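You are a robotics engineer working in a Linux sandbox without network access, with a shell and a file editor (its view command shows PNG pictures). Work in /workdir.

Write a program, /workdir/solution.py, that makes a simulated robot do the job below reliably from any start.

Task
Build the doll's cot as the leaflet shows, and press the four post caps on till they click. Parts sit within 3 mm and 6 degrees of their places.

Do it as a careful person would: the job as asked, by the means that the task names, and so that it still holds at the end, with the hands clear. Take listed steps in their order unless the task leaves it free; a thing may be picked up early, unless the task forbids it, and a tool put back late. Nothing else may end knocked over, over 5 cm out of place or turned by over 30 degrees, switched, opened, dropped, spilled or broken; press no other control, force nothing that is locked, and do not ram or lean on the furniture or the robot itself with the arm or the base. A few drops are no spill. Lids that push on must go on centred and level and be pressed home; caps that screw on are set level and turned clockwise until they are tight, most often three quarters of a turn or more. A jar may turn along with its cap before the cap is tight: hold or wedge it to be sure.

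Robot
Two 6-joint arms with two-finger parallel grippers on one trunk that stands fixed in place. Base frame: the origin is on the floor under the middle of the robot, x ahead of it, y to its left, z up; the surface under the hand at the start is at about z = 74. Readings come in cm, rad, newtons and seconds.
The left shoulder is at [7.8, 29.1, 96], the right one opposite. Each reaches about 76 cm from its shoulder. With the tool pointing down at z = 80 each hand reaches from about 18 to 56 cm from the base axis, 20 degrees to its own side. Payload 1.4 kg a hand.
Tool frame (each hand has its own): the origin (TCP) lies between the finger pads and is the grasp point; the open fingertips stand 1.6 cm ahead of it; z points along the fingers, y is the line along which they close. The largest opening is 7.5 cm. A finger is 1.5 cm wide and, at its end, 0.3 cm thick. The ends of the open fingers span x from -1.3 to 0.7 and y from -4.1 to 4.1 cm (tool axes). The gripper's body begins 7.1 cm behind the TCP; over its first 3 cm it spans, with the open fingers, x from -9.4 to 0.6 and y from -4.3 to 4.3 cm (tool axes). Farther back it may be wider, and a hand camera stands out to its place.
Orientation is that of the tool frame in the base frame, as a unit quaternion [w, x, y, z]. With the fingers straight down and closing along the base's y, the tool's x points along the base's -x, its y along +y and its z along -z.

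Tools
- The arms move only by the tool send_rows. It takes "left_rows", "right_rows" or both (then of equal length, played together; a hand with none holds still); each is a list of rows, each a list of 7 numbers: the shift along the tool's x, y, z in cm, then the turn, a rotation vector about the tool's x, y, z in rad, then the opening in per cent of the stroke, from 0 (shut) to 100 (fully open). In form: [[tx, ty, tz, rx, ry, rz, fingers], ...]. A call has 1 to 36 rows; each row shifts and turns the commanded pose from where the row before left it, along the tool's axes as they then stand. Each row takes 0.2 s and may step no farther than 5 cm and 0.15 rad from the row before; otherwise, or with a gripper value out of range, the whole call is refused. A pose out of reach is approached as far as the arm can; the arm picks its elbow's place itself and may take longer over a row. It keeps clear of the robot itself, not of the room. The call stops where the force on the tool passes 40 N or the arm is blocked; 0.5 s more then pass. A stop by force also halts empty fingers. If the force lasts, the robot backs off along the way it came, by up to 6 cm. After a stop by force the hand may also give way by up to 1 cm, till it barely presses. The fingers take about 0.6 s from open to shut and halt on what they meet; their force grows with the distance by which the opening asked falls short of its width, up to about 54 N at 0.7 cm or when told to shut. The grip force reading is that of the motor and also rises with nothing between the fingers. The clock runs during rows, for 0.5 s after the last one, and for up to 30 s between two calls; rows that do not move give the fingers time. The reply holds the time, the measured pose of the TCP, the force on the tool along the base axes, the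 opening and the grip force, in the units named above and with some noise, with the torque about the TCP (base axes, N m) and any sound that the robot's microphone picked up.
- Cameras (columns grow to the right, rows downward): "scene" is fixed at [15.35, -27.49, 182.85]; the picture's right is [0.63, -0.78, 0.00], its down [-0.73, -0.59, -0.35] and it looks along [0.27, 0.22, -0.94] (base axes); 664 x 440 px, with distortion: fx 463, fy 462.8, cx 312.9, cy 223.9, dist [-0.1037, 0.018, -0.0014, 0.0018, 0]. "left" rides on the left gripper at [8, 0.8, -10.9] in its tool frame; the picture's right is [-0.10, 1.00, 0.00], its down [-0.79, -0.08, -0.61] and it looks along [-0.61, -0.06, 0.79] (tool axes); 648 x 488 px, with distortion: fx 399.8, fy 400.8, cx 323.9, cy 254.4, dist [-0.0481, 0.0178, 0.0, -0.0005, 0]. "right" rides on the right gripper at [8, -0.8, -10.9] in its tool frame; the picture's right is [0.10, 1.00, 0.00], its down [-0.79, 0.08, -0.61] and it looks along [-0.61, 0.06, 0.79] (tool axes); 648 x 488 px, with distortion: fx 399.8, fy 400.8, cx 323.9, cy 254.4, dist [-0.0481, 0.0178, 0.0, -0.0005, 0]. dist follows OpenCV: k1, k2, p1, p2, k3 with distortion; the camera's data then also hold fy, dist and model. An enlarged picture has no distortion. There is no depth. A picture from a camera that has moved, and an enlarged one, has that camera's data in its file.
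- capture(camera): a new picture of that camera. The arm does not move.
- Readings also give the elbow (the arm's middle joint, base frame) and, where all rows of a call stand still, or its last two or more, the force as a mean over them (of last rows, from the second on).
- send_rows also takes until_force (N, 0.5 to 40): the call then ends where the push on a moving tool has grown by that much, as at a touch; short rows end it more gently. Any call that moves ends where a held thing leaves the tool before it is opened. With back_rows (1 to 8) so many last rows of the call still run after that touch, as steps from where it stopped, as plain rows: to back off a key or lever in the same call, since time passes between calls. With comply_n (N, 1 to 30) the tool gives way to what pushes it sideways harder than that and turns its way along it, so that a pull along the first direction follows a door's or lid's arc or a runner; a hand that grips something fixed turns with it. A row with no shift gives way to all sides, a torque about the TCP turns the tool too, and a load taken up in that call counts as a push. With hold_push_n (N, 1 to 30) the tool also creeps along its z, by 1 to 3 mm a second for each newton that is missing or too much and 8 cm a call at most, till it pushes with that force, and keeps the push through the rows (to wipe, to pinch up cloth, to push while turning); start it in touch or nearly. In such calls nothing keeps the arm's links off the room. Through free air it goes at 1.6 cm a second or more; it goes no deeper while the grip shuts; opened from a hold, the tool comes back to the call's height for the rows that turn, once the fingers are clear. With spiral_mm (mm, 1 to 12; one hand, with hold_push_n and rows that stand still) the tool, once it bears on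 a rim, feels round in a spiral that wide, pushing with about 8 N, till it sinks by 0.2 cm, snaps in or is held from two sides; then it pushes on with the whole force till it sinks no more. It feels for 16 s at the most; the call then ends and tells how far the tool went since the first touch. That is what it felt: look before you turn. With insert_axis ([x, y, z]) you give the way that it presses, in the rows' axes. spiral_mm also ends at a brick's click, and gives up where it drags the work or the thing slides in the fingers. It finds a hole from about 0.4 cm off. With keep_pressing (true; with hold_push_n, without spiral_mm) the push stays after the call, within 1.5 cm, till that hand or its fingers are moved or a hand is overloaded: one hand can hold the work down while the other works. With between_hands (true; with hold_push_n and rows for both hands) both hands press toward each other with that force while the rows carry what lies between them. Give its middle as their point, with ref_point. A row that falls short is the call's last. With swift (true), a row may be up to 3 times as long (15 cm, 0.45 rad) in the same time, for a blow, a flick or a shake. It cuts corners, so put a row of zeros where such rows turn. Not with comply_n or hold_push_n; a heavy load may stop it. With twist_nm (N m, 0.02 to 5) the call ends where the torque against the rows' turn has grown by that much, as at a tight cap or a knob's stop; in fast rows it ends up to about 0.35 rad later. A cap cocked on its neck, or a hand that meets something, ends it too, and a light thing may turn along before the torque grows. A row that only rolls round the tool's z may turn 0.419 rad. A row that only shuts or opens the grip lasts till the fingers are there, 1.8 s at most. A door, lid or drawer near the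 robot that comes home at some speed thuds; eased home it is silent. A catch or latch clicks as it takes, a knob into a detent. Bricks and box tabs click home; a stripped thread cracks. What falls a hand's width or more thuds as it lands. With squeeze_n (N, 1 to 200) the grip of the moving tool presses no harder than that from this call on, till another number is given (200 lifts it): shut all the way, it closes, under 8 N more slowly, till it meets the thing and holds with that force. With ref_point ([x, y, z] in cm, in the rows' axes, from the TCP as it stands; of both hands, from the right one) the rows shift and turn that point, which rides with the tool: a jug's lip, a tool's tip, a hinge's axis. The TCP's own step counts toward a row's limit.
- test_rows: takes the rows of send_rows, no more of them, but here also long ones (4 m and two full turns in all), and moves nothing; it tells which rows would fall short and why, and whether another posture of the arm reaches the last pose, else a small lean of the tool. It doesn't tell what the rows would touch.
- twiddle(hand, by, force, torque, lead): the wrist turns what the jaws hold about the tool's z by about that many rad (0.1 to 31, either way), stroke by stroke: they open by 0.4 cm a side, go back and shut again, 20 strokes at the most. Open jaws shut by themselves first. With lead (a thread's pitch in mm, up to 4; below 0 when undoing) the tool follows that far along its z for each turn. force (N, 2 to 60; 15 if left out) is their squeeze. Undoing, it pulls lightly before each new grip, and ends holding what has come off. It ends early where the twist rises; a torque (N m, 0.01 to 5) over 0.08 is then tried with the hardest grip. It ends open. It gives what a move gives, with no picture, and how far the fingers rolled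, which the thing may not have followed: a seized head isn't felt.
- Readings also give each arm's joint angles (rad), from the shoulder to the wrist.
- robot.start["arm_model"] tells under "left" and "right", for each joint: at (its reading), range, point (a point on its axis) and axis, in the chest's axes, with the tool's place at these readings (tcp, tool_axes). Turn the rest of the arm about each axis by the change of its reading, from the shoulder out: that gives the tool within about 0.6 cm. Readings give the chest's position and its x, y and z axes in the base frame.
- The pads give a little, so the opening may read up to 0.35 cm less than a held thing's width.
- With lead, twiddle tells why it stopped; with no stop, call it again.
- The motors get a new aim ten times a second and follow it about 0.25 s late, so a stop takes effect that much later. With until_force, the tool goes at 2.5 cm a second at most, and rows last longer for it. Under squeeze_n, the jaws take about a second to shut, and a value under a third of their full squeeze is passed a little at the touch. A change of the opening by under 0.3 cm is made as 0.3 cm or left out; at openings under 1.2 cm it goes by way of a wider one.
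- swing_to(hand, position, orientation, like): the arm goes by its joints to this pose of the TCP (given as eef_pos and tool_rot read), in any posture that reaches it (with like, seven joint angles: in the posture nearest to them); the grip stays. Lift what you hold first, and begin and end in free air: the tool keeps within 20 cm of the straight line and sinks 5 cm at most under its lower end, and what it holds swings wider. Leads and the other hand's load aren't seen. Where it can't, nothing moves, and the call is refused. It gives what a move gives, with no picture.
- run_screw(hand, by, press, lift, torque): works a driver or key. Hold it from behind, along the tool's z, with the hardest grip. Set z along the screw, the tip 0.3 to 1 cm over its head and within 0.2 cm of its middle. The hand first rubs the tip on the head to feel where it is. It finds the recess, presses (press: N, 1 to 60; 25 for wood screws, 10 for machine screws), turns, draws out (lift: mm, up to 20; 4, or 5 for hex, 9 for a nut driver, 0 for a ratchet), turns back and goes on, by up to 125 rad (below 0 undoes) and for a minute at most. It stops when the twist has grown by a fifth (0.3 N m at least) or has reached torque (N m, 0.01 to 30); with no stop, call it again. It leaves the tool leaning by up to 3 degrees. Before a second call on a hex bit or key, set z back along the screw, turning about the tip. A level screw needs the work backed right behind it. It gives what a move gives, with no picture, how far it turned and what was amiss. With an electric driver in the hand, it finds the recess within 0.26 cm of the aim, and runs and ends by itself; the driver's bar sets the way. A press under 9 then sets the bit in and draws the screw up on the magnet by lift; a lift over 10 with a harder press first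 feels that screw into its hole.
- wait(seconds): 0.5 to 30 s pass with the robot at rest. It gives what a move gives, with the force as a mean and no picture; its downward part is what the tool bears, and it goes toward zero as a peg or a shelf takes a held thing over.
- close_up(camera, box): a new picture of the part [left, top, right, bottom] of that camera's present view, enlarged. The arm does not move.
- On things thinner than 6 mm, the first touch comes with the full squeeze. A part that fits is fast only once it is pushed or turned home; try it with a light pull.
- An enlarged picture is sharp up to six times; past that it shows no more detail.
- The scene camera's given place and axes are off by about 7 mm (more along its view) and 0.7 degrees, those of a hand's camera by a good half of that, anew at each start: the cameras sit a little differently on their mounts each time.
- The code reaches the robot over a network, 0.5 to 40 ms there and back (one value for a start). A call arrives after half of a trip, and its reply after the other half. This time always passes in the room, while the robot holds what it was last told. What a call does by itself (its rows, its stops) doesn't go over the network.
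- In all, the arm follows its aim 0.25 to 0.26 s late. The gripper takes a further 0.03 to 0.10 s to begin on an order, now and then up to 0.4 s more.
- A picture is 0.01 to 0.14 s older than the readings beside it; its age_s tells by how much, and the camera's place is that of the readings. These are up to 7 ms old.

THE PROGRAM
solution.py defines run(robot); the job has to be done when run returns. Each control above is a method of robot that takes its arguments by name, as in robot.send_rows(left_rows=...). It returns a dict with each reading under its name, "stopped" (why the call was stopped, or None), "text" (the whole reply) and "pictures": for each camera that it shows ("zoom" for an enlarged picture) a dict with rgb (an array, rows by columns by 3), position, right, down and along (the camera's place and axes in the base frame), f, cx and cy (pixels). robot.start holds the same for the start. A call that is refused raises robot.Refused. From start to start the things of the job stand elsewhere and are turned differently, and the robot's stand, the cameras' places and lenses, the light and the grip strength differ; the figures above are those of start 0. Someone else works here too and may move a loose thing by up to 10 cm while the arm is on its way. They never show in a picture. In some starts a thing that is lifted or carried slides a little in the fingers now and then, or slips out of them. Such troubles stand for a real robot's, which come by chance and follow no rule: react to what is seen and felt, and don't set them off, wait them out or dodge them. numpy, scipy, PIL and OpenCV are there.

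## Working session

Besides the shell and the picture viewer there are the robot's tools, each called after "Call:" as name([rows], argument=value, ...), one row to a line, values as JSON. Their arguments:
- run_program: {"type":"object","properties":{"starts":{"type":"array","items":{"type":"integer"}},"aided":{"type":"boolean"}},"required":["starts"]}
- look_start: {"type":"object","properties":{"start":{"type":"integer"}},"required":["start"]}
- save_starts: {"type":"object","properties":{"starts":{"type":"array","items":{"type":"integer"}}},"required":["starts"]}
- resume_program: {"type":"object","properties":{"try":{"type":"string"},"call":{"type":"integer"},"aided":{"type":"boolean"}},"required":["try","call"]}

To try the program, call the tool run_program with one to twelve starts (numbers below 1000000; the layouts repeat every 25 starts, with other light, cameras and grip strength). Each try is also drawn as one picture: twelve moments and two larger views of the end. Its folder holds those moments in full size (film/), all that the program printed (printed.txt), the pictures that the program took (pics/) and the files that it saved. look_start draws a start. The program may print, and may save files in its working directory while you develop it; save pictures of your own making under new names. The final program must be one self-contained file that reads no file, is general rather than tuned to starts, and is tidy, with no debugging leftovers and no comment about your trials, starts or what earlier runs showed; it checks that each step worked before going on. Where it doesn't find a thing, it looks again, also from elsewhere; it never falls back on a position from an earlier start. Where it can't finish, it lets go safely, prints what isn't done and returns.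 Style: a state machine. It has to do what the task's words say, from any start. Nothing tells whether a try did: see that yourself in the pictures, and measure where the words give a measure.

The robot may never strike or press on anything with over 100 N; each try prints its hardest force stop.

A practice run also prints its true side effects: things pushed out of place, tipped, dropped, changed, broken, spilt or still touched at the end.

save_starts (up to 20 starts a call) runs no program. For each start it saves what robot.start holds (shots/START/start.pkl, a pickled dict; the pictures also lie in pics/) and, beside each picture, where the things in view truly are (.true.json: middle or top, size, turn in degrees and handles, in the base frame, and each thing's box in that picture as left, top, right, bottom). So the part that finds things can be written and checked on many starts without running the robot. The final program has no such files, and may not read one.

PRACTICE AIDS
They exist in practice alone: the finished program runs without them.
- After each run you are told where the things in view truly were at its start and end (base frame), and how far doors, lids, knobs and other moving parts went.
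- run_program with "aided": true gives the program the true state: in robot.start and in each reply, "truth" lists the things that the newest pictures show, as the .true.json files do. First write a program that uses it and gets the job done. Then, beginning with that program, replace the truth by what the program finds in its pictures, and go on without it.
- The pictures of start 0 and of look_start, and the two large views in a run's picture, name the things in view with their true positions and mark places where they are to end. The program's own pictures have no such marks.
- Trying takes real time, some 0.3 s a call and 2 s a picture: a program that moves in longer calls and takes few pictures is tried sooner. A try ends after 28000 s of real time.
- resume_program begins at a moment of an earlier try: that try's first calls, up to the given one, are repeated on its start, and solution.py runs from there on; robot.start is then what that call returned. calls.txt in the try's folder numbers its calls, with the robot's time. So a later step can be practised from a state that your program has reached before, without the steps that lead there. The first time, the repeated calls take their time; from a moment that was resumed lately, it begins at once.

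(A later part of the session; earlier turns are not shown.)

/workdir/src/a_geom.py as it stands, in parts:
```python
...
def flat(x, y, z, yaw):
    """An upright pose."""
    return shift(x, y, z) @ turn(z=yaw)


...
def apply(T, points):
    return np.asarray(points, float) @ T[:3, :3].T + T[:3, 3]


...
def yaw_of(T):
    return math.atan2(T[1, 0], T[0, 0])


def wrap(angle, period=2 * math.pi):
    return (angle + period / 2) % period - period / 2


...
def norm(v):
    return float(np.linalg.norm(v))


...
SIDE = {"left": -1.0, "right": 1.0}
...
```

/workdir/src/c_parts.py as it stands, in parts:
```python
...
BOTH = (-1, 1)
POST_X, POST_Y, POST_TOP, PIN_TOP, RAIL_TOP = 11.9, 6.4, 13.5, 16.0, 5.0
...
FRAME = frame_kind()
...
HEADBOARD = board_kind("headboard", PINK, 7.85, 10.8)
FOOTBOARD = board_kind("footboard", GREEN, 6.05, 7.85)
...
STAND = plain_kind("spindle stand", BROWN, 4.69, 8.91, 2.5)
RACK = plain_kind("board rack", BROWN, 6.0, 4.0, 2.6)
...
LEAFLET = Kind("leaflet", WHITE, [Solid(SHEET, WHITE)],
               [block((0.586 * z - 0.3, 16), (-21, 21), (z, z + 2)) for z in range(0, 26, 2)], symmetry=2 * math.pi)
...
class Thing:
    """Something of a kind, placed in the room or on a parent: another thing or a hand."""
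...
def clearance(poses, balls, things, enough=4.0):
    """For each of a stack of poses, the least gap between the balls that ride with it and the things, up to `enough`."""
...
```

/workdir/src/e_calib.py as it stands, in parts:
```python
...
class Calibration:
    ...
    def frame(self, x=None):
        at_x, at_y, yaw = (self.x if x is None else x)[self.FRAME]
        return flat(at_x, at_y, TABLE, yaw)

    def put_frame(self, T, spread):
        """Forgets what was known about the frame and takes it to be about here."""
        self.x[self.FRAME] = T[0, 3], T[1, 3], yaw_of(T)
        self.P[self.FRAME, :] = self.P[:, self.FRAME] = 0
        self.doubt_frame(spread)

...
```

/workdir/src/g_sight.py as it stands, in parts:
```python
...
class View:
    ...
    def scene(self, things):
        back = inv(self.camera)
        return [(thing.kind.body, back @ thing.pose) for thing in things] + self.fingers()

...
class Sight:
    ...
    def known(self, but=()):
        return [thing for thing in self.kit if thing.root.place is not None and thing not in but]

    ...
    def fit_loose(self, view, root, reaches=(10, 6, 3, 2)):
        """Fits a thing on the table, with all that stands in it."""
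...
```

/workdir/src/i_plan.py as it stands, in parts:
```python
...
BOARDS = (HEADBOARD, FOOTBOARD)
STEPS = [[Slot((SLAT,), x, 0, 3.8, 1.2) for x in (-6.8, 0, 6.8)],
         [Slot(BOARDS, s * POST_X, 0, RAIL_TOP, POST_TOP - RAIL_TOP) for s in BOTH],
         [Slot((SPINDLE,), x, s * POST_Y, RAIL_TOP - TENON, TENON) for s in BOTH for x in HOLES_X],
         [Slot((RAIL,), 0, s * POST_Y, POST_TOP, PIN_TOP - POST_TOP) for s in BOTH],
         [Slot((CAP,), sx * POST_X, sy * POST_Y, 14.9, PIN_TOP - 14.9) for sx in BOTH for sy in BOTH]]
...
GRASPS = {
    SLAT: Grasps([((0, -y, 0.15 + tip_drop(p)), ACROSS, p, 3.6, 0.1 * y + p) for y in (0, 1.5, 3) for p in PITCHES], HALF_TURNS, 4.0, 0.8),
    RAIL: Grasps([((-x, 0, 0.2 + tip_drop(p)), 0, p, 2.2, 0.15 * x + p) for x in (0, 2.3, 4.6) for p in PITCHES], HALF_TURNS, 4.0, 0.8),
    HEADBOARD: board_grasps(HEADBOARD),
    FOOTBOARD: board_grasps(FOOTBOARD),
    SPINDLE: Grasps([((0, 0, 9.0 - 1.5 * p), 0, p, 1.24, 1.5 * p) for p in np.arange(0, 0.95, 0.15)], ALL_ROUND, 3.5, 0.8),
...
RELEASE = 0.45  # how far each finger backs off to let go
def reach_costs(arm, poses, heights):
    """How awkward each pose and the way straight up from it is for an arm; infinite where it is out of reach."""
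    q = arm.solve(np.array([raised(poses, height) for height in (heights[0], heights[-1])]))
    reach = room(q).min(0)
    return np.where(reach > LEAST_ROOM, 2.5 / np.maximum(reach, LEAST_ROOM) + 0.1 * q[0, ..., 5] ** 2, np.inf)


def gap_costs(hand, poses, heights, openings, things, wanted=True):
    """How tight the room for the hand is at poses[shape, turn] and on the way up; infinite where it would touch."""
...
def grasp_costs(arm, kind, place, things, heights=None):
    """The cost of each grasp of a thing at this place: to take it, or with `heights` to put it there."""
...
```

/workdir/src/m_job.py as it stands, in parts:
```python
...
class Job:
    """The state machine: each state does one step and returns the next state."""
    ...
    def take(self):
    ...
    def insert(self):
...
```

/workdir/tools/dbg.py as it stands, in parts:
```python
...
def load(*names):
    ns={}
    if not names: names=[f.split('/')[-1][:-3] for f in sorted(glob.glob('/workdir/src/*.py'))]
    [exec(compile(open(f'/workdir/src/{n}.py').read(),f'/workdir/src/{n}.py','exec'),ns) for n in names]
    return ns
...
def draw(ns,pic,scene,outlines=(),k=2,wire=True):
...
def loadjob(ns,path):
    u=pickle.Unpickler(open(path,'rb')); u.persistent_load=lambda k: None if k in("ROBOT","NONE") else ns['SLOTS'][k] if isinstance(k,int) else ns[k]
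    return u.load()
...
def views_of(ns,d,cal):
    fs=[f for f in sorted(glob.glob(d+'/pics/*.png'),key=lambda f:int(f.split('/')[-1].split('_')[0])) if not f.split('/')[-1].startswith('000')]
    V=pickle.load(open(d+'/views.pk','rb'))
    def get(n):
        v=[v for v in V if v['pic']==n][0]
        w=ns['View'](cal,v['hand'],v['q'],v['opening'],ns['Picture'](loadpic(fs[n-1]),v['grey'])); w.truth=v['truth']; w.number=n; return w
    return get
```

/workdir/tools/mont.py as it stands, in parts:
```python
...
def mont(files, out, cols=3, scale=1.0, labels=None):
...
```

```bash
cd /workdir && cat tools/devwrap.py tools/dbg.py tools/build.py tools/mont.py exp/all.py; cat runs/016_start22/log.txt | tail -80; echo; cat runs/016_start9/log.txt | tail -50
```

```text
# ================================================================ development wrapper
import pickle, time, io, base64, traceback, sys
np.set_printoptions(precision=3, suppress=True, linewidth=200)
LOG = open("log.txt", "w")
CALLS = [0]
PICS = [0]
T0 = time.process_time()


def dbg(*a):
    print(f"[{CALLS[0]} p{PICS[0]} {time.process_time() - T0:.0f}s]", *a, file=LOG, flush=True)


class Spy:
    def __init__(s, robot):
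        s.robot, s.start, s.Refused, s.truth, s.trace = robot, robot.start, robot.Refused, {}, []

    def __getattr__(s, name):
        def f(**k):
            CALLS[0] += 1
            r = getattr(s.robot, name)(**k)
            if r.get("pictures"):
                PICS[0] += 1
                s.last_truth = r.get("truth")
            if r.get("stopped"):
                dbg("STOPPED", r["stopped"])
            t = r.get("text", "")
            if "sound" in t or "short" in t or "click" in t or "thud" in t:
                dbg("TEXT", [l for l in t.split("\n") if any(w in l for w in ("sound", "short", "click", "thud"))])
            return r
        return f


class Pk(pickle.Pickler):
    def persistent_id(s, o):
        if isinstance(o, Spy):
            return "ROBOT"
        if isinstance(o, Picture) and not s.pictures:
            return "NONE"
        if isinstance(o, Slot):
            return SLOTS.index(o)
        if isinstance(o, (Kind, type)):
            for k, v in globals().items():
                if v is o and k not in ("Rotation", "ConvexHull"):
                    return k


def dump(job, name, state, pictures=False):
    with open(name, "wb") as f:
        p = Pk(f); p.pictures = pictures; p.dump((job, state, CALLS[0]))


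def undump(data, robot):
    u = pickle.Unpickler(io.BytesIO(data))
    u.persistent_load = lambda k: robot if k == "ROBOT" else None if k == "NONE" else SLOTS[k] if isinstance(k, int) else globals()[k]
    return u.load()


_look = Sight.look
VIEWS = []
def look(self, arm):
    v = _look(self, arm)
    VIEWS.append(dict(pic=PICS[0], call=CALLS[0], hand=v.hand, q=v.q, opening=v.opening, grey=v.picture.grey, x=self.calibration.x.copy(), poses=[None if t.root.place is None else t.pose for t in self.kit], truth=self.link.robot.last_truth))
    v.number = PICS[0]
    return v
Sight.look = look

_sf = Sight.sight_frame
def sight_frame(self, view, wide=False):
    f = _sf(self, view, wide)
    dbg("frame in", view.number, view.hand, f and f"{f.count} {f.share:.2f} {f.support:.2f} x={norm(f.x):.1f}", self.calibration.x[-3:])
    return f
Sight.sight_frame = sight_frame

def fs(f):
    return f and f"n={f.count} {f.share:.2f} {f.support:.2f} x={f.x.round(2)}"
_sh = Sight.sight_held
def sight_held(self, view, part):
    f = _sh(self, view, part)
    dbg("  held in", view.number, fs(f))
    return f
Sight.sight_held = sight_held
_sl = Sight.sight_loose
def sight_loose(self, view, root):
    f = _sl(self, view, root)
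    dbg("  loose", root.kind.name, view.number, fs(f))
    return f
Sight.sight_loose = sight_loose


def run(robot):
    spy = Spy(robot)
    if RESUME:
        job, state, CALLS[0] = undump(base64.b64decode(RESUME), spy)
        state = getattr(job, state)
    else:
        job = Job(spy)
        state = job.survey
    try:
        while state:
            p = getattr(job, "plan", None)
            dbg("==", state.__name__, *([p.arm.hand, p.thing.kind.name, p.thing.pose[:2, 3].round(), "to", p.target[:3, 3].round(1), f"pitch {math.acos(min(1, -p.grasp[2, 2])):.2f} at", p.grasp[:3, 3].round(1), f"cost {p.cost:.1f}"] if p and state.__name__ in ("take", "drag") else []))
            dump(job, f"state_{CALLS[0]:04d}_{state.__name__}.pk", state.__name__)
            if STOP(job, state):
                break
            state = job.step(state) if hasattr(job, "step") else state()
    except Exception:
        dbg(traceback.format_exc())
        print("EXC", traceback.format_exc()[-300:])
    dump(job, "state_end.pk", state and state.__name__)
    pickle.dump(VIEWS, open("views.pk", "wb"))
    dbg("end")
    END(job)


RESUME = None
STOP = lambda job, state: False
END = lambda job: None
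import cv2, numpy as np, pickle, json, sys, glob
sys.path.insert(0,'/workdir/tools')
from mont import mont
np.set_printoptions(precision=3,suppress=True,linewidth=170)
def load(*names):
    ns={}
    if not names: names=[f.split('/')[-1][:-3] for f in sorted(glob.glob('/workdir/src/*.py'))]
    [exec(compile(open(f'/workdir/src/{n}.py').read(),f'/workdir/src/{n}.py','exec'),ns) for n in names]
    return ns
def loadpic(path):
    d=json.load(open(path.replace('.png','.json'))); d['rgb']=cv2.imread(path)[:,:,::-1]; return d
def draw(ns,pic,scene,outlines=(),k=2,wire=True):
    im=cv2.resize(pic.rgb[:,:,::-1].astype(np.uint8),None,fx=k,fy=k,interpolation=cv2.INTER_CUBIC)
    P=lambda p:(int(round((p[0]+0.5)*k-0.5)),int(round((p[1]+0.5)*k-0.5)))
    if wire:
      for body,T in scene:
        if not len(body.samples): continue
        pts=ns['apply'](T,body.samples[:,:3]); px=pic.project(pts); ok=pic.inside(px)&(pts[:,2]>1)
        n=body.samples[:,6:].reshape(-1,2,3)@T[:3,:3].T; fc=np.einsum('nij,nj->ni',n,pts)<0
        ok&=(fc[:,0]!=fc[:,1])|((n[:,0]*n[:,1]).sum(1)<0.8)
        d,_=ns['cast'](scene,ns['unit'](pts[ok])); vis=d>np.linalg.norm(pts[ok],axis=1)-0.1
        for p in px[ok][vis]: cv2.circle(im,P(p),1,(255,255,0),-1)
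    for o in outlines:
        m=np.full(len(o.points),9.); m[o.found]=abs(o.misses(scene[o.index][1]))[o.found]
        px=pic.project(ns['apply'](scene[o.index][1],o.points))
        for p,e in zip(px,m): cv2.circle(im,P(p),1,(0,255,0) if e<1 else (0,0,255),-1)
    return im
import io
def loadjob(ns,path):
    u=pickle.Unpickler(open(path,'rb')); u.persistent_load=lambda k: None if k in("ROBOT","NONE") else ns['SLOTS'][k] if isinstance(k,int) else ns[k]
    return u.load()
def truth_of(s):
    th={}
    for c in ['scene','left','right']:
        for t in json.load(open(f'/workdir/shots/{s%25}/pics/000_{c}.true.json'))['things']: th[(t['name'],tuple(t['centre']))]=t
    return list(th.values())
def runpic(run,n):
    fs=sorted(glob.glob(f'/workdir/runs/{run}/pics/*.png')); return fs[n]
def views_of(ns,d,cal):
    fs=[f for f in sorted(glob.glob(d+'/pics/*.png'),key=lambda f:int(f.split('/')[-1].split('_')[0])) if not f.split('/')[-1].startswith('000')]
    V=pickle.load(open(d+'/views.pk','rb'))
    def get(n):
        v=[v for v in V if v['pic']==n][0]
        w=ns['View'](cal,v['hand'],v['q'],v['opening'],ns['Picture'](loadpic(fs[n-1]),v['grey'])); w.truth=v['truth']; w.number=n; return w
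    return get
"""build.py [final] | [extra.py ...] [resume=path]"""
import sys,glob,base64
s=''.join(open(f).read() for f in sorted(glob.glob('/workdir/src/*.py')))
a=sys.argv[1:]
if a!=['final']:
    s+=open('/workdir/tools/devwrap.py').read()
    for x in a:
        if x.startswith('resume='): s+=f"\nRESUME={base64.b64encode(open(x[7:],'rb').read())!r}\n"
        else: s+='\n'+open(x).read()
open('/workdir/solution.py','w').write(s)
compile(s,'solution.py','exec')
import sys, cv2, numpy as np
def mont(files, out, cols=3, scale=1.0, labels=None):
    ims=[cv2.imread(f) if isinstance(f,str) else f for f in files]
    h=max(i.shape[0] for i in ims); w=max(i.shape[1] for i in ims)
    rows=(len(ims)+cols-1)//cols
    M=np.zeros((rows*h,cols*w,3),np.uint8)
    for k,i in enumerate(ims):
        i=i.copy()
        lab=labels[k] if labels else (files[k][-32:] if isinstance(files[k],str) else str(k))
        cv2.putText(i,lab,(4,14),0,0.5,(0,255,255),1)
        M[k//cols*h:k//cols*h+i.shape[0],k%cols*w:k%cols*w+i.shape[1]]=i
    if scale!=1: M=cv2.resize(M,None,fx=scale,fy=scale,interpolation=cv2.INTER_AREA if scale<1 else cv2.INTER_CUBIC)
    cv2.imwrite(out,M)
if __name__=='__main__':
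    mont(sys.argv[4:],sys.argv[1],int(sys.argv[2]),float(sys.argv[3]))
END = lambda job: print("filled", len(job.filled), CALLS, PICS, round(time.process_time()-T0))
[0 p0 0s] == survey
[28 p11 5s] frame in 9 right 684 0.96 0.84 x=1.5 [ 40.321 -24.229   1.592]
[28 p11 5s] frame in 7 right 584 0.96 0.91 x=1.0 [ 40.391 -24.389   1.564]
[28 p11 5s] frame in 8 right 561 0.96 0.91 x=2.2 [ 40.366 -24.43    1.564]
[28 p11 5s] frame in 10 right 555 0.93 0.83 x=0.6 [ 40.34  -24.423   1.565]
[28 p11 5s] frame in 11 right 271 0.89 0.74 x=1.2 [ 40.322 -24.483   1.565]
[28 p11 5s] frame in 6 right 374 0.87 0.80 x=1.2 [ 40.284 -24.468   1.565]
[28 p11 5s] frame in 2 left 523 0.83 0.72 x=0.9 [ 40.463 -24.501   1.566]
[28 p11 6s] frame in 3 left 355 0.72 0.58 x=1.7 [ 40.384 -24.619   1.562]
[28 p11 6s] frame in 5 left None [ 40.384 -24.619   1.562]
[28 p11 6s] frame in 1 left 292 0.77 0.60 x=1.7 [ 40.267 -24.54    1.564]
[28 p11 6s] frame in 4 left None [ 40.267 -24.54    1.564]
[28 p11 18s] == calibrate
[30 p12 18s] frame in 12 left 690 0.93 0.84 x=2.8 [ 40.401 -24.428   1.566]
[32 p13 18s] frame in 13 left 651 0.87 0.69 x=1.6 [ 40.42  -24.498   1.564]
[34 p14 18s] frame in 14 left 629 0.87 0.73 x=1.3 [ 40.409 -24.502   1.563]
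[36 p15 18s] frame in 15 left 649 0.92 0.88 x=2.7 [ 40.422 -24.58    1.562]
[39 p16 19s] frame in 16 right 646 0.92 0.82 x=2.5 [ 40.46  -24.496   1.565]
[41 p17 19s] frame in 17 right 598 0.86 0.63 x=1.8 [ 40.457 -24.522   1.564]
[44 p18 19s] frame in 18 right 638 0.92 0.81 x=1.6 [ 40.457 -24.541   1.564]
[46 p19 19s] frame in 19 right 649 0.92 0.82 x=1.5 [ 40.454 -24.53    1.564]
[47 p19 19s] == choose
[47 p19 19s] == take right slat [ 45. -70.] to [ 6.8 -0.   3.8] pitch 0.45 at [0.  0.  1.8] cost 3.1
[50 p20 19s]   loose slat 20 n=79 0.97 0.88 x=[ 0.06 -0.25 -0.23 -0.    0.   -0.  ]
[53 p20 19s] grasp miss [ 0.016  0.046 -0.063  0.005  0.009 -0.019] change [ 0.054 -0.25  -0.186 -0.001  0.    -0.002]
[55 p20 19s] opening 3.47 3.6
[56 p20 20s] == insert
[59 p21 24s] frame in 21 right 253 0.89 0.69 x=0.6 [ 40.455 -24.528   1.564]
[59 p21 24s]   held in 21 n=78 0.97 0.81 x=[-0.2   0.07  0.43  0.08  0.09 -0.02]
[66 p22 24s] frame in 22 right 251 0.76 0.24 x=1.4 [ 40.456 -24.525   1.564]
[66 p22 24s]   held in 22 n=78 1.00 1.00 x=[-0.23  0.06  0.36  0.13 -0.08 -0.06]
[66 p22 24s] miss [-0.031  0.056  0.024 -0.001  0.008 -0.008] seen [ 0.019  0.113  0.098  0.009  0.002 -0.005]
[67 p22 24s]   creep [-0.005  0.037  0.321]
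[68 p22 24s]   creep [-0.026  0.029  0.127]
[69 p22 24s]   creep [-0.02   0.161 -0.137]
[70 p22 24s]   glide [-0.011  0.154 -0.285]
[71 p22 24s]   press [ 0.009  0.18  -0.566]
[72 p22 24s]   down [0.056 0.132 0.637]
[73 p22 24s]   home [0.069 0.037 0.028] [0.5, 0.0, 5.5]
[77 p23 24s] frame in 23 right 287 0.82 0.22 x=0.9 [ 40.457 -24.523   1.564]
[77 p23 24s] placed 82 0.98 [ 0.003 -0.011 -0.033 -0.001 -0.001  0.005]
[77 p23 24s] == choose
[77 p23 25s] == take right slat [ 53. -41.] to [0.  0.  3.8] pitch 0.00 at [0.  0.  1.8] cost 1.4
[81 p24 25s]   loose slat 24 n=100 0.99 0.93 x=[ 0.21  0.12 -0.29  0.   -0.    0.01]
[84 p24 25s] grasp miss [-0.028 -0.009  0.052 -0.007 -0.    -0.031] change [-0.196 -0.145 -0.277 -0.001  0.     0.015]
[86 p24 25s] opening 3.48 3.6
[87 p24 25s] == insert
[90 p25 26s] frame in 25 right 355 0.81 0.56 x=1.8 [ 40.47  -24.515   1.565]
[90 p25 26s]   held in 25 n=77 1.00 1.00 x=[ 0.2   0.13  0.29 -0.02  0.2   0.48]
[96 p26 26s] frame in 26 right 322 0.87 0.68 x=1.2 [ 40.472 -24.514   1.565]
[96 p26 26s]   held in 26 n=78 1.00 1.00 x=[ 0.23  0.12  0.29 -0.06  0.21  0.44]
[96 p26 26s] miss [-0.    -0.015  0.018 -0.    -0.007 -0.024] seen [-0.058 -0.012 -0.04  -0.004  0.007 -0.029]
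[97 p26 26s]   creep [-0.037  0.032  0.328]
[98 p26 26s]   creep [0.067 0.085 0.095]
[99 p26 26s]   creep [-0.122  0.148 -0.118]
[100 p26 26s]   glide [-0.066  0.014 -0.826]
[101 p26 26s]   press [-0.052 -0.045 -1.321]
[102 p26 26s]   down [-0.047 -0.023 -0.115]
[103 p26 26s]   home [-0.051 -0.062 -0.244] [-0.2, -0.7, 6.3]
[107 p27 26s] frame in 27 right 390 0.85 0.63 x=0.9 [ 40.471 -24.515   1.565]
[107 p27 26s] placed 84 0.98 [-0.011  0.021 -0.096 -0.001  0.013  0.003]
[107 p27 26s] == choose
[107 p27 26s] == take left headboard [50. 10.] to [11.9 -0.   5. ] pitch 1.05 at [0.  0.  9.9] cost 2.0
[111 p28 26s]   loose board rack 28 None
[111 p28 26s] Traceback (most recent call last):
  File "solution.py", line 1718, in run
    state = job.step(state) if hasattr(job, "step") else state()
                                                         ~~~~~^^
  File "solution.py", line 1519, in take
    raise Trouble(f"the {thing.kind.name} is gone")
<run_path>.Trouble: the headboard is gone

[111 p28 26s] end

[44 p17 18s] frame in 17 right 615 0.93 0.23 x=1.7 [42.968 -3.747  1.708]
[46 p18 18s] frame in 18 right 622 0.87 0.76 x=2.2 [42.961 -3.731  1.709]
[48 p19 19s] frame in 19 right 602 0.81 0.39 x=1.7 [42.97  -3.728  1.709]
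[49 p19 19s] == choose
[49 p19 19s] == take right slat [ 52. -29.] to [-6.8 -0.   3.8] pitch 0.45 at [0.  0.  1.8] cost 1.7
[52 p20 20s]   loose slat 20 n=60 1.00 1.00 x=[ 0.38  0.09 -0.23 -0.    0.   -0.01]
[52 p20 20s] == choose
[52 p20 20s] == take right slat [ 54. -40.] to [-6.8 -0.   3.8] pitch 0.45 at [0.  0.  1.8] cost 2.3
[55 p21 20s]   loose slat 21 n=79 1.00 1.00 x=[-0.1   0.02 -0.24 -0.    0.   -0.  ]
[60 p21 20s] grasp miss [ 0.149  0.088 -0.01   0.014 -0.048  0.026] change [ 0.098  0.013 -0.197  0.     0.    -0.004]
[62 p21 20s] opening 3.47 3.6
[63 p21 20s] == insert
[66 p22 23s] frame in 22 right 281 0.77 0.25 x=1.3 [42.97  -3.727  1.709]
[66 p22 23s]   held in 22 n=78 1.00 1.00 x=[-0.24  0.06  0.2  -0.16  0.04 -0.27]
[72 p23 23s] frame in 23 right 256 0.73 0.59 x=0.4 [42.97  -3.726  1.709]
[72 p23 23s]   held in 23 n=79 1.00 1.00 x=[-0.    0.02  0.01 -0.08 -0.   -0.01]
[72 p23 23s] miss [ 0.105  0.093  0.174  0.019 -0.027 -0.016] seen [ 0.155  0.119  0.246  0.019 -0.039 -0.018]
[76 p24 23s] frame in 24 right 266 0.68 0.44 x=1.1 [42.971 -3.725  1.709]
[76 p24 23s]   held in 24 n=79 1.00 1.00 x=[-0.02  0.02 -0.01  0.02 -0.02  0.04]
[76 p24 23s] miss [-0.013  0.029 -0.036 -0.024 -0.004  0.009] seen [-0.048  0.012 -0.09  -0.026  0.005  0.009]
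[77 p24 23s]   creep [0.152 0.052 0.422]
[78 p24 23s]   creep [-0.056  0.051 -0.097]
[79 p24 23s]   creep [ 0.03   0.009 -0.1  ]
[80 p24 23s]   glide [ 0.053 -0.028 -0.686]
[81 p24 23s]   press [-0.033  0.103 -1.359]
[82 p24 23s]   down [ 0.059  0.066 -0.101]
[83 p24 23s]   home [-0.034  0.093 -0.199] [-0.1, 1.0, 7.3]
[87 p25 23s] frame in 25 right 297 0.79 0.54 x=0.9 [42.972 -3.721  1.709]
[87 p25 23s] placed 82 1.0 [ 0.003 -0.031 -0.073  0.004  0.006 -0.003]
[87 p25 23s] == choose
[87 p25 23s] == take right slat [ 62. -52.] to [0.  0.  3.8] pitch 0.75 at [0.  0.  1.7] cost 1.9
[90 p26 24s]   loose slat 26 n=78 0.97 0.87 x=[-0.08  0.28 -0.46 -0.    0.   -0.  ]
[94 p26 24s] grasp miss [-0.07  -0.055 -0.036  0.018  0.014 -0.011] change [ 0.278  0.077 -0.476  0.001  0.001 -0.   ]
[96 p26 24s] opening 3.47 3.6
[97 p26 24s] == insert
[97 p26 29s] Traceback (most recent call last):
  File "solution.py", line 1718, in run
    state = job.step(state) if hasattr(job, "step") else state()
                                                         ~~~~~^^
  File "solution.py", line 1558, in insert
    self.travel(arm, self.aim_at(plan, entry + 1.5))
    ~~~~~~~~~~~^^^^^^^^^^^^^^^^^^^^^^^^^^^^^^^^^^^^^
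  File "solution.py", line 1438, in travel
    arm.swing(route(arm, goal, balls, self.obstacles(arm)))
              ~~~~~^^^^^^^^^^^^^^^^^^^^^^^^^^^^^^^^^^^^^^^
  File "solution.py", line 1298, in route
    raise Trouble(f"the {hand} arm finds no free way")
<run_path>.Trouble: the right arm finds no free way

[97 p26 29s] end
```

```bash
cd /workdir && ls runs/016_start22 runs/016_start22/pics | tail -30; python3 tools/mont.py /tmp/m.png 2 1.0 $(ls runs/016_start22/pics/*.png | tail -1) $(ls runs/016_start22/pics/*.png | tail -2 | head -1) runs/016_start22/pics/000_scene.png $(ls runs/016_start9/pics/*.png | tail -1)
```

```text
042_left.json
042_left.png
045_left.json
045_left.png
049_right.json
049_right.png
052_right.json
052_right.png
056_right.json
056_right.png
059_right.json
059_right.png
064_right.json
064_right.png
075_right.json
075_right.png
082_right.json
082_right.png
095_right.json
095_right.png
100_right.json
100_right.png
110_right.json
110_right.png
117_right.json
117_right.png
129_right.json
129_right.png
134_left.json
134_left.png
```

View /tmp/m.png

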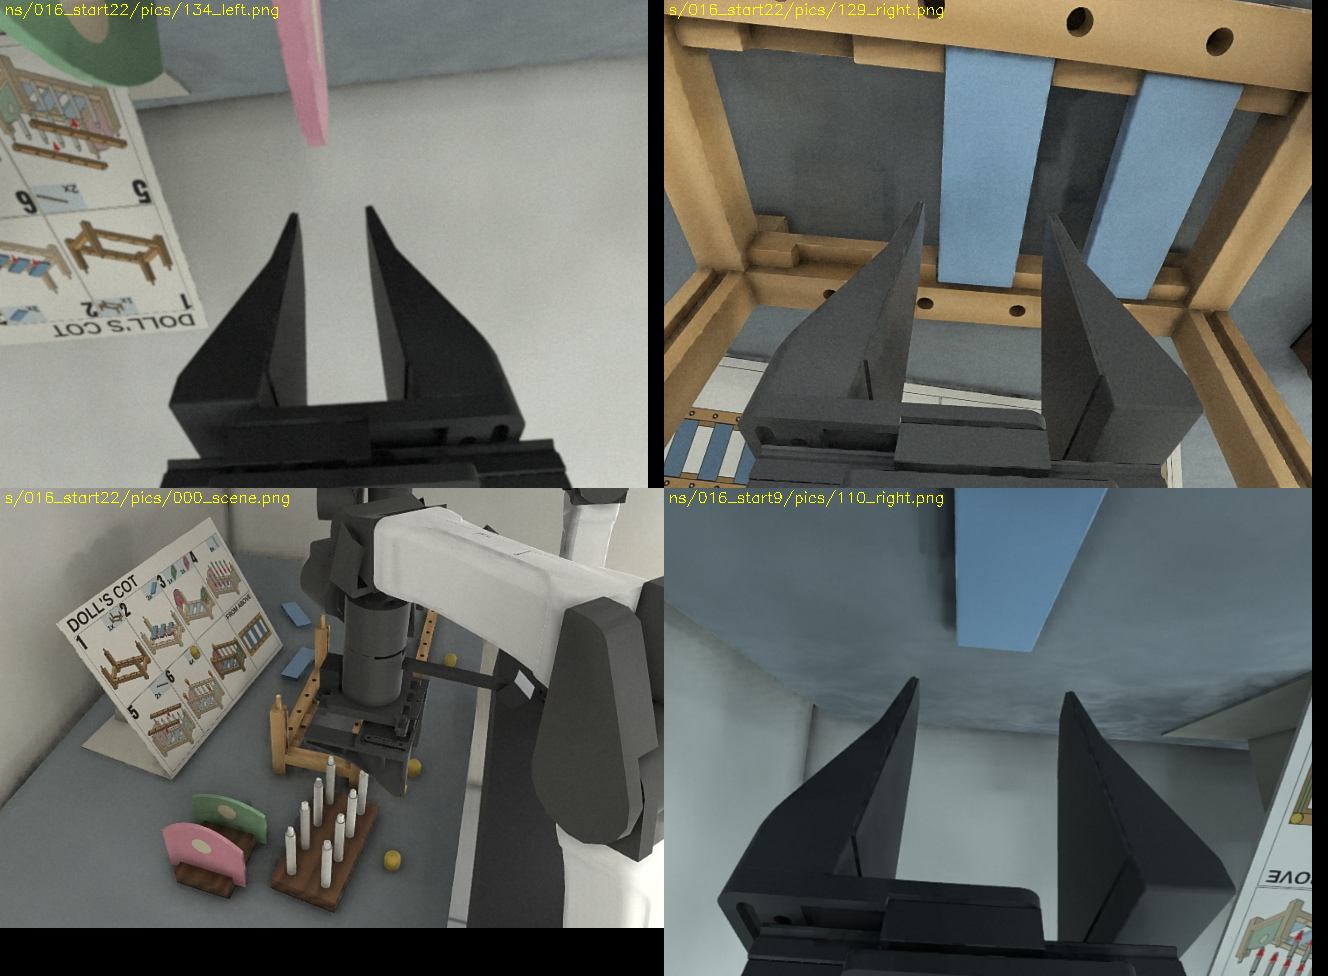

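```bash
cd /workdir && cat /tmp/t8.py; echo ------; cat /tmp/t9.py; head -12 runs/016_start22/calls.txt | cut -c1-200; tail -4 runs/016_start22/calls.txt | cut -c1-200
```

```text
import sys,time; sys.path.insert(0,'/workdir/tools')
from dbg import *
ns=load(); globals().update(ns)
L=pickle.load(open('layouts.pk','rb'))
class R: start=pickle.load(open('shots/0/start.pkl','rb'))
def mkjob(s):
    job=Job(R)
    for t,p in zip(job.sight.kit,L[s]): t.place=p
    job.calibration.put_frame(job.frame.place,.1)
    return job
if __name__=='__main__':
  for s in L:
    job=mkjob(s); kit=job.sight.kit; t0=time.time(); out=''
    ghosts=[]
    for slot in SLOTS:
        parts=[t for t in kit if t.kind is slot.kind and t.parent is not job.frame]
        plans=[];cantake=False
        for arm in job.arms.values():
            put=grasp_costs(arm,slot.kind,job.frame.pose@slot.place,job.sight.known(),slot.heights)
            for t in parts:
                take=grasp_costs(arm,t.kind,t.pose,job.sight.known(but=[t])); cantake|=np.isfinite(take).any()
                plans.append(Transfer(arm,t,take,put))
        p=min(plans,key=lambda p:p.cost)
        out+=(p.arm.hand[0] if np.isfinite(p.cost) else '-' if cantake else 'X')+(' ' if SLOTS.index(slot) in(2,4,12,14) else '')
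        p.thing.place,p.thing.parent=slot.place,job.frame
    print(s,out,job.frame.pose[:2,3].round(),round(np.degrees(yaw_of(job.frame.pose))),round(time.time()-t0,1))
------
import sys; sys.path.insert(0,'/tmp')
from t8 import *
def cot_before(slot,F): return [Thing(FRAME,F)]+[Thing(s.kind,F@s.place) for s in SLOTS[:SLOTS.index(slot)]]
F0=flat(0,0,74,0)
FREE={}
for slot in SLOTS:
    g=GRASPS[slot.kind]
    FREE[slot]=gap_costs('right',F0@slot.place@g.poses,slot.heights,g.widths+2*RELEASE,cot_before(slot,F0))
    print(slot.kind.name,np.isfinite(FREE[slot]).mean().round(2),end='; ')
print()
for s in sorted(L):
    job=mkjob(s); kit=job.sight.kit; t0=time.time(); F=job.frame.pose
    pts=np.vstack([apply(t.pose,t.kind.body.corners[t.kind.body.corners[:,2]<1])[:,:2] for t in kit if t.parent is None])
    hull=ConvexHull(pts).equations
    sites=np.array([flat(x,y,74,a) for x in np.arange(24,62,2.) for y in np.arange(-36,24,2.) for a in np.arange(24)*math.pi/12])
    legs=np.array([(sx*POST_X,sy*POST_Y,0,1) for sx in BOTH for sy in BOTH])
    P=(legs@sites.transpose(0,2,1))[...,:2]
    sites=sites[((P@hull[:,:2].T+hull[:,2]).max((1,2))<-0.5)]
    foot=np.array([(x,y,1.2,1.6) for x in np.linspace(-POST_X,POST_X,9) for y in np.linspace(-POST_Y,POST_Y,5)])
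    fixed=[t for t in kit if t.kind in(STAND,RACK,LEAFLET,HEADBOARD,FOOTBOARD)]
    sites=sites[clearance(sites,foot,fixed)>1.5]; n0=len(sites)
    total=np.zeros(len(sites)); 
    for slot in SLOTS[3:5]+SLOTS[13:15]+SLOTS[:3]+SLOTS[5:13]+SLOTS[15:]:
        g=GRASPS[slot.kind]; best=np.full(len(sites),np.inf)
        if not len(sites): break
        for arm in job.arms.values():
            if slot.kind in(HEADBOARD,FOOTBOARD,SPINDLE):
                take=np.max([grasp_costs(arm,t.kind,t.pose,[k for k in fixed if k is not t]).min(1) for t in kit if t.kind is slot.kind],0)
            else: take=np.zeros(len(g.costs))+(3 if arm.hand=='left' and slot.kind is not CAP else 0)
            c=FREE[slot]+(take+g.costs)[:,None]
            if slot.kind in (SPINDLE,CAP): c[:,1::2]=np.inf
            ok=np.isfinite(c)
            if ok.any(): best=np.minimum(best,(reach_costs(arm,sites[:,None]@(slot.place@g.poses[ok]),slot.heights)+c[ok]).min(1))
        total=total+best; keep=np.isfinite(total); sites,total=sites[keep],total[keep]
    if not len(sites): print(s,n0,'NONE at',slot.kind.name); continue
    d=np.linalg.norm(sites[:,:2,3]-F[:2,3],axis=1); a=abs(wrap(np.arctan2(sites[:,1,0],sites[:,0,0])-yaw_of(F),math.pi))
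    k=(total+.15*d+1.5*a).argmin()
    loose=[t for t in kit if t.kind in(CAP,SLAT,RAIL)]
    print(s,n0,len(sites),'from',F[:2,3].round(),round(np.degrees(yaw_of(F))),'to',sites[k,:2,3],round(np.degrees(yaw_of(sites[k]))),'cost',total[k].round(1),total.min().round(1),'blockers',[t.kind.name for t in loose if clearance(sites[k],foot,[t])[0]<1],round(time.time()-t0,1))
1 0.8 s swing_to
2 5.5 s send_rows
3 6.2 s swing_to
4 8.9 s send_rows
5 13.7 s send_rows
6 13.7 s capture
7 15.8 s send_rows
8 15.8 s capture
9 18.0 s send_rows
10 18.0 s capture
11 20.1 s send_rows
12 20.2 s capture
108 210.9 s send_rows
109 212.0 s send_rows
110 218.0 s send_rows
111 218.0 s capture
```

```bash
cd /workdir && cat tools/lay.py tools/mklay.py; python3 - <<'E'
import pickle,numpy as np,math
L=pickle.load(open('layouts.pk','rb'))
for s in sorted(L):
    p=L[s]
    f=lambda T:"(%.0f,%.0f,%.0f)"%(T[0,3],T[1,3],math.degrees(math.atan2(T[1,0],T[0,0]))%180)
    g=lambda T:"(%.0f,%.0f)"%(T[0,3],T[1,3])
    print(s,'F',f(p[0]),'L',g(p[1]),'R',f(p[2]),f(p[3]),'S',*[f(x) for x in p[4:7]],'C',*[g(x) for x in p[7:11]],'St',f(p[11]),'Rk',f(p[12]))
E
```

```text
import json,pickle,numpy as np
for s in range(25):
    d=pickle.load(open(f'shots/{s}/start.pkl','rb'))
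    th={}
    for c in ['scene','left','right']:
        for t in json.load(open(f'shots/{s}/pics/000_{c}.true.json'))['things']:
            th[(t['name'],tuple(t['centre']))]=t
    out=f"{s:2d} cam{np.round(d['pictures']['scene']['position']).astype(int)} "
    for n,a in [('cot frame','F'),('headboard','H'),('footboard','Fo'),('top rail','R'),('bed slat','S')]:
        for k,t in th.items():
            if k[0]==n: out+=f"{a}({t['centre'][0]:.0f},{t['centre'][1]:.0f},{t['yaw']:.0f}) "
    sp=[t for k,t in th.items() if k[0]=='cot spindle']
    if sp: out+=f"Sp{len(sp)}({np.mean([t['centre'][0] for t in sp]):.0f},{np.mean([t['centre'][1] for t in sp]):.0f},{sp[0]['yaw']:.0f}) "
    out+=str({(k[0],tuple(t['size']),tuple(t['foot_top_z'])) for k,t in th.items() if k[0] not in ['cot frame','headboard','footboard','top rail','bed slat','cot spindle']})
    print(out)
sz=set()
for s in range(25):
    for c in ['scene','left','right']:
        for t in json.load(open(f'shots/{s}/pics/000_{c}.true.json'))['things']:
            sz.add((t['name'],tuple(t['size']),tuple(t['foot_top_z'])))
for x in sorted(sz): print(x)
import sys; sys.path.insert(0,'/workdir/tools')
from dbg import *
ns=load(); L={}
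for d in sorted(glob.glob('/workdir/runs/01[345]_*')):
    s=int(d.split('start')[1]); job,_,_=loadjob(ns,d+'/state_end.pk')
    L[s]=[ns['flat'](*t.place[:2,3],74,ns['yaw_of'](t.place)) if t.parent is None else t.place for t in job.sight.kit]
pickle.dump(L,open('/workdir/layouts.pk','wb')); print(sorted(L))
0 F (44,-11,88) L (68,-13) R (43,-44,85) (37,-40,91) S (69,-45,19) (55,-31,59) (30,-31,49) C (58,-15) (55,-1) (29,6) (26,-14) St (32,20,167) Rk (58,21,126)
1 F (48,-9,95) L (68,-8) R (47,-44,87) (34,-43,106) S (53,-36,172) (58,-26,89) (48,-66,18) C (37,8) (62,-17) (62,-10) (29,-21) St (35,21,5) Rk (53,13,76)
2 F (54,-7,83) L (74,-4) R (40,-34,83) (74,-46,177) S (63,-33,102) (55,-56,116) (57,-40,87) C (38,-16) (40,6) (57,11) (55,-26) St (44,21,13) Rk (61,23,89)
3 F (61,-24,103) L (75,-23) R (49,-58,93) (41,-56,89) S (59,-69,80) (63,-50,82) (34,-44,12) C (42,-21) (51,-6) (42,-36) (47,-20) St (39,-1,10) Rk (56,6,54)
4 F (43,-4,87) L (70,0) R (36,-51,107) (28,-22,85) S (45,-46,7) (59,3,131) (66,-32,99) C (49,-26) (32,12) (64,-18) (50,-33) St (40,26,177) Rk (57,22,100)
5 F (37,-25,77) L (64,-26) R (29,-57,84) (40,-66,71) S (63,-60,18) (47,-47,62) (58,-43,18) C (23,-41) (55,-23) (24,4) (56,-32) St (37,10,180) Rk (50,2,94)
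6 F (36,-14,90) L (58,-10) R (32,-49,90) (27,-42,85) S (45,-39,22) (59,-49,127) (44,-60,74) C (24,-20) (25,-9) (17,-49) (16,-8) St (28,13,174) Rk (43,8,78)
7 F (38,-10,86) L (64,-6) R (35,-45,81) (24,-31,86) S (52,-51,5) (57,-7,168) (56,-35,171) C (40,-26) (34,-28) (39,13) (59,-16) St (31,27,168) Rk (52,15,81)
8 F (43,-11,82) L (58,-3) R (46,-60,13) (22,-48,68) S (29,-12,175) (43,-34,115) (43,-43,117) C (29,-2) (20,-16) (27,-27) (19,-30) St (31,16,6) Rk (45,18,77)
9 F (43,-4,98) L (66,-8) R (29,-23,88) (38,-35,90) S (55,-40,162) (63,-51,90) (49,-29,90) C (56,13) (29,-4) (59,6) (61,-13) St (35,31,19) Rk (60,24,55)
10 F (52,-7,92) L (75,-6) R (40,-29,90) (49,-38,103) S (72,-47,42) (60,-33,64) (71,-9,179) C (38,-11) (54,18) (68,16) (35,-16) St (42,29,18) Rk (61,27,83)
11 F (47,-12,14) L (68,-4) R (43,-48,96) (35,-48,83) S (61,-45,118) (51,-62,38) (59,-29,147) C (38,-30) (43,-30) (29,-1) (39,5) St (38,18,12) Rk (57,14,88)
12 F (53,-4,90) L (74,11) R (52,-42,97) (38,-37,71) S (63,-26,94) (65,-34,68) (64,-47,21) C (40,16) (45,-20) (35,-7) (65,6) St (42,31,2) Rk (57,21,83)
13 F (43,-7,176) L (71,-8) R (38,-46,93) (44,-45,89) S (34,-22,87) (64,-16,19) (55,-37,79) C (31,-49) (32,-39) (64,-3) (35,5) St (41,19,12) Rk (64,9,99)
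14 F (53,-6,4) L (71,-10) R (41,-35,90) (48,-55,175) S (64,-36,91) (46,-28,2) (53,-44,63) C (36,-33) (61,-21) (57,-18) (43,11) St (36,29,175) Rk (56,23,61)
15 F (46,-3,8) L (64,-7) R (29,-43,89) (34,-40,89) S (43,-42,14) (43,-30,97) (56,-36,72) C (29,-19) (28,-10) (41,-22) (22,5) St (35,20,177) Rk (54,18,61)
16 F (48,-12,180) L (65,-9) R (43,-53,109) (31,-51,91) S (58,-55,90) (26,-32,176) (59,-43,43) C (44,-24) (50,-34) (23,-6) (32,-14) St (31,13,160) Rk (47,13,96)
17 F (40,-23,88) L (65,-17) R (25,-49,72) (34,-58,88) S (47,-52,54) (55,-30,158) (46,-70,67) C (30,-1) (26,-12) (54,-11) (39,-2) St (34,11,5) Rk (53,6,65)
18 F (58,-16,9) L (95,-15) R (42,-62,97) (50,-40,96) S (62,-39,97) (64,-63,55) (75,-48,120) C (39,-17) (44,-29) (44,-35) (60,-29) St (47,11,167) Rk (64,10,123)
19 F (41,-19,179) L (58,-18) R (31,-49,89) (35,-44,92) S (49,-47,101) (45,-34,128) (39,-66,158) C (40,-5) (26,-29) (29,-1) (51,2) St (33,17,165) Rk (51,15,93)
20 F (49,-20,142) L (74,-28) R (45,-51,78) (33,-59,86) S (57,-50,75) (63,-63,84) (64,-38,80) C (35,-1) (46,-2) (31,-18) (34,-37) St (44,15,9) Rk (60,9,84)
21 F (50,-13,28) L (76,-23) R (46,-58,85) (70,-49,93) S (49,-33,71) (57,-64,104) (58,-41,94) C (45,-41) (40,-46) (64,-33) (32,-11) St (44,12,20) Rk (67,10,84)
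22 F (40,-24,90) L (61,-26) R (38,-55,93) (29,-57,90) S (46,-70,2) (59,-59,39) (53,-41,172) C (27,-13) (26,-19) (26,0) (23,-51) St (35,0,173) Rk (50,6,88)
23 F (47,-22,86) L (75,-13) R (43,-59,87) (51,-71,90) S (55,-50,103) (60,-40,103) (60,-66,50) C (33,-10) (32,-22) (32,-37) (32,-63) St (44,12,7) Rk (60,5,68)
```

```bash
cd /workdir && cat > /tmp/t10.py <<'E'
import sys,time; sys.path.insert(0,'/workdir/tools')
from dbg import *
ns=load(); globals().update(ns)
L=pickle.load(open('/workdir/layouts.pk','rb'))
class R: start=pickle.load(open('/workdir/shots/0/start.pkl','rb'))
def mkjob(s):
    job=Job(R)
    for t,p in zip(job.sight.kit,L[s]): t.place=p
    job.calibration.put_frame(job.frame.place,.1)
    return job
if __name__=='__main__':
  F0=flat(0,0,74,0); A,B=STEPS[1]
  FREE={(slot,k):gap_costs('right',F0@slot.place@GRASPS[k].poses,slot.heights,GRASPS[k].widths+2*RELEASE,[Thing(FRAME,F0)]+[Thing(HEADBOARD,F0@o.place) for o in (A,B) if o is not slot]) for slot in (A,B) for k in BOARDS}
  for s in sorted(L):
    job=mkjob(s); kit=job.sight.kit; t0=time.time(); F=job.frame.pose
    pts=np.vstack([apply(t.pose,t.kind.body.corners[t.kind.body.corners[:,2]<1])[:,:2] for t in kit if t.parent is None])
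    hull=ConvexHull(pts).equations
    sites=np.array([flat(x,y,74,a) for x in np.arange(24,62,2.) for y in np.arange(-36,24,2.) for a in np.arange(12)*math.pi/12])
    legs=np.array([(sx*POST_X,sy*POST_Y,0,1) for sx in BOTH for sy in BOTH])
    P=(legs@sites.transpose(0,2,1))[...,:2]
    sites=sites[((P@hull[:,:2].T+hull[:,2]).max((1,2))<-0.5)]
    foot=np.array([(x,y,1.2,1.6) for x in np.linspace(-POST_X,POST_X,9) for y in np.linspace(-POST_Y,POST_Y,5)])
    fixed=[t for t in kit if t.kind in(STAND,RACK,LEAFLET,HEADBOARD,FOOTBOARD)]
    sites=np.vstack([F[None],sites[clearance(sites,foot,fixed)>1.5]])
    put={}; take={}
    for h,arm in job.arms.items():
      for k in BOARDS:
        t=[t for t in kit if t.kind is k][0]; g=GRASPS[k]
        take[h,k]=grasp_costs(arm,k,t.pose,job.sight.known(but=[t])).min(1)+g.costs
        for slot in (A,B):
            put[h,k,slot]=(reach_costs(arm,sites[:,None,None]@(slot.place@g.poses),slot.heights)+FREE[slot,k]).min(2)
    direct={(k,slot):np.min([(put[h,k,slot]+take[h,k]).min(1) for h in SIDE],0) for k in BOARDS for slot in (A,B)}
    both=np.minimum(direct[HEADBOARD,A]+direct[FOOTBOARD,B],direct[HEADBOARD,B]+direct[FOOTBOARD,A])
    rel={(k,a):(put['right',k,a]+put['right',k,b]).min(1) for k in BOARDS for a,b in((A,B),(B,A))}
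    relay=np.min([direct[k1,a]+rel[k1,a]+direct[k2,a] for k1,k2 in (BOARDS,BOARDS[::-1]) for a in (A,B)],0)
    anyput={(k,slot):np.min([put[h,k,slot].min(1) for h in SIDE],0) for k in BOARDS for slot in (A,B)}
    hand=np.minimum(anyput[HEADBOARD,A]+anyput[FOOTBOARD,B],anyput[HEADBOARD,B]+anyput[FOOTBOARD,A])
    d=np.linalg.norm(sites[:,:2,3]-F[:2,3],axis=1); a=abs(wrap(np.arctan2(sites[:,1,0],sites[:,0,0])-yaw_of(F),math.pi))
    out=f"{s:2d} n={len(sites):4d} takes {[int(np.isfinite(take[h,k]).sum()) for h in SIDE for k in BOARDS]}"
    for name,c in(('direct',both),('relay',relay),('handover',hand)):
        k=(c+.3*d+3*a).argmin()
        out+=f" | {name} "+(f"{np.isfinite(c).sum():4d} d={d[k]:2.0f} a={np.degrees(a[k]):2.0f} c={c[k]:4.1f}" if np.isfinite(c[k]) else "none                 ")
    print(out,flush=True)
E
python3 /tmp/t10.py
```

```text
 0 n=1694 takes [23, 17, 3, 4] | direct  660 d= 1 a=13 c= 4.4 | relay  582 d= 0 a= 0 c= 4.5 | handover 1445 d= 0 a= 0 c= 1.0
 1 n=1065 takes [14, 8, 0, 0] | direct   74 d= 3 a=20 c= 6.0 | relay  208 d= 0 a= 0 c= 5.1 | handover  901 d= 0 a= 0 c= 1.1
 2 n= 947 takes [7, 4, 0, 0] | direct    1 d= 7 a=38 c= 8.2 | relay   72 d= 2 a= 7 c= 6.3 | handover  704 d= 0 a= 0 c= 1.0
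 3 n= 764 takes [19, 20, 0, 0] | direct none                  | relay    1 d=21 a=13 c= 6.7 | handover  494 d= 0 a= 0 c= 1.4
 4 n=1714 takes [10, 11, 0, 2] | direct   76 d= 1 a=27 c= 3.8 | relay  400 d= 0 a= 0 c= 4.4 | handover 1413 d= 0 a= 0 c= 1.0
 5 n= 877 takes [13, 18, 4, 21] | direct  758 d= 0 a= 0 c= 3.7 | relay  754 d= 0 a= 0 c= 4.6 | handover  780 d= 0 a= 0 c= 1.1
 6 n=1175 takes [15, 13, 2, 9] | direct 1086 d= 0 a= 0 c= 3.2 | relay 1093 d= 0 a= 0 c= 4.2 | handover 1150 d= 0 a= 0 c= 1.1
 7 n=1451 takes [21, 24, 0, 9] | direct  301 d= 2 a=11 c= 2.9 | relay  633 d= 0 a= 0 c= 3.7 | handover 1321 d= 0 a= 0 c= 1.1
 8 n= 972 takes [19, 11, 0, 0] | direct  129 d= 4 a=22 c= 3.7 | relay  341 d= 0 a= 0 c= 4.5 | handover  949 d= 0 a= 0 c= 1.0
 9 n=1603 takes [17, 22, 0, 0] | direct  430 d= 2 a= 8 c= 3.2 | relay  634 d= 0 a= 0 c= 4.0 | handover 1393 d= 0 a= 0 c= 1.0
10 n=1633 takes [11, 4, 0, 0] | direct  174 d= 5 a= 2 c= 4.5 | relay  263 d= 0 a= 0 c= 5.5 | handover 1216 d= 0 a= 0 c= 1.1
11 n=1120 takes [11, 5, 0, 0] | direct    8 d= 9 a=16 c= 4.5 | relay  180 d= 4 a=29 c= 5.8 | handover  917 d= 0 a= 0 c= 2.5
12 n=1467 takes [12, 21, 0, 0] | direct   57 d= 6 a=15 c= 3.4 | relay  294 d= 0 a= 0 c= 4.7 | handover 1075 d= 0 a= 0 c= 1.1
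13 n=1198 takes [10, 3, 2, 0] | direct  285 d= 1 a=19 c= 6.1 | relay  311 d= 0 a= 0 c= 8.3 | handover  964 d= 0 a= 0 c= 2.1
14 n=1202 takes [18, 13, 0, 0] | direct  229 d= 5 a=11 c= 3.7 | relay  359 d= 5 a=19 c= 5.3 | handover  989 d= 1 a=34 c= 1.5
15 n=1206 takes [22, 10, 0, 0] | direct  266 d= 0 a= 0 c= 3.9 | relay  453 d= 1 a=23 c= 4.5 | handover 1107 d= 0 a= 0 c= 2.1
16 n=1192 takes [15, 11, 0, 2] | direct  370 d= 6 a=15 c= 4.9 | relay  346 d= 3 a=15 c= 5.4 | handover 1085 d= 2 a=15 c= 2.0
17 n=1069 takes [21, 7, 0, 0] | direct   63 d= 5 a=28 c= 4.5 | relay  181 d= 3 a= 2 c= 5.1 | handover  942 d= 0 a= 0 c= 1.0
18 n= 772 takes [2, 3, 0, 7] | direct none                  | relay none                  | handover  462 d= 0 a=51 c= 1.7
19 n= 512 takes [14, 10, 0, 0] | direct   18 d=11 a=31 c= 3.8 | relay  190 d= 5 a= 1 c= 5.0 | handover  483 d= 1 a=14 c= 1.6
20 n=1325 takes [7, 0, 0, 2] | direct none                  | relay none                  | handover  948 d= 0 a= 0 c= 1.3
21 n=1119 takes [13, 2, 0, 0] | direct none                  | relay none                  | handover  762 d= 0 a= 0 c= 2.3
22 n= 467 takes [24, 7, 7, 3] | direct  415 d= 0 a= 0 c= 4.2 | relay  403 d= 0 a= 0 c= 5.2 | handover  424 d= 0 a= 0 c= 1.0
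23 n=1108 takes [5, 0, 0, 0] | direct none                  | relay none                  | handover  764 d= 0 a= 0 c= 1.0
```

```bash
cd /workdir && cat > /tmp/d1.py <<'E'
import sys; sys.path.insert(0,'/workdir/tools')
from dbg import *
ns=load(); globals().update(ns)
job,_,_=loadjob(ns,'runs/016_start22/state_0107_take.pk')
v=views_of(ns,'runs/016_start22',job.calibration)(28)
root=job.plan.thing.root
f=job.sight.fit_loose(v,root,(16,10,6,3,2)); print(f.count,f.share,f.support,f.x)
im0=draw(ns,v.picture,v.scene(job.sight.known()),k=1)
im=draw(ns,v.picture,f.scene,f.outlines,k=1,wire=False)
mont([im0,im],'/tmp/m.png',2)
E
python3 /tmp/d1.py
```

```text
85 0.12941176470588237 0.00018362882875908967 [-0.048  0.067 -0.048  0.    -0.    -0.064]
```

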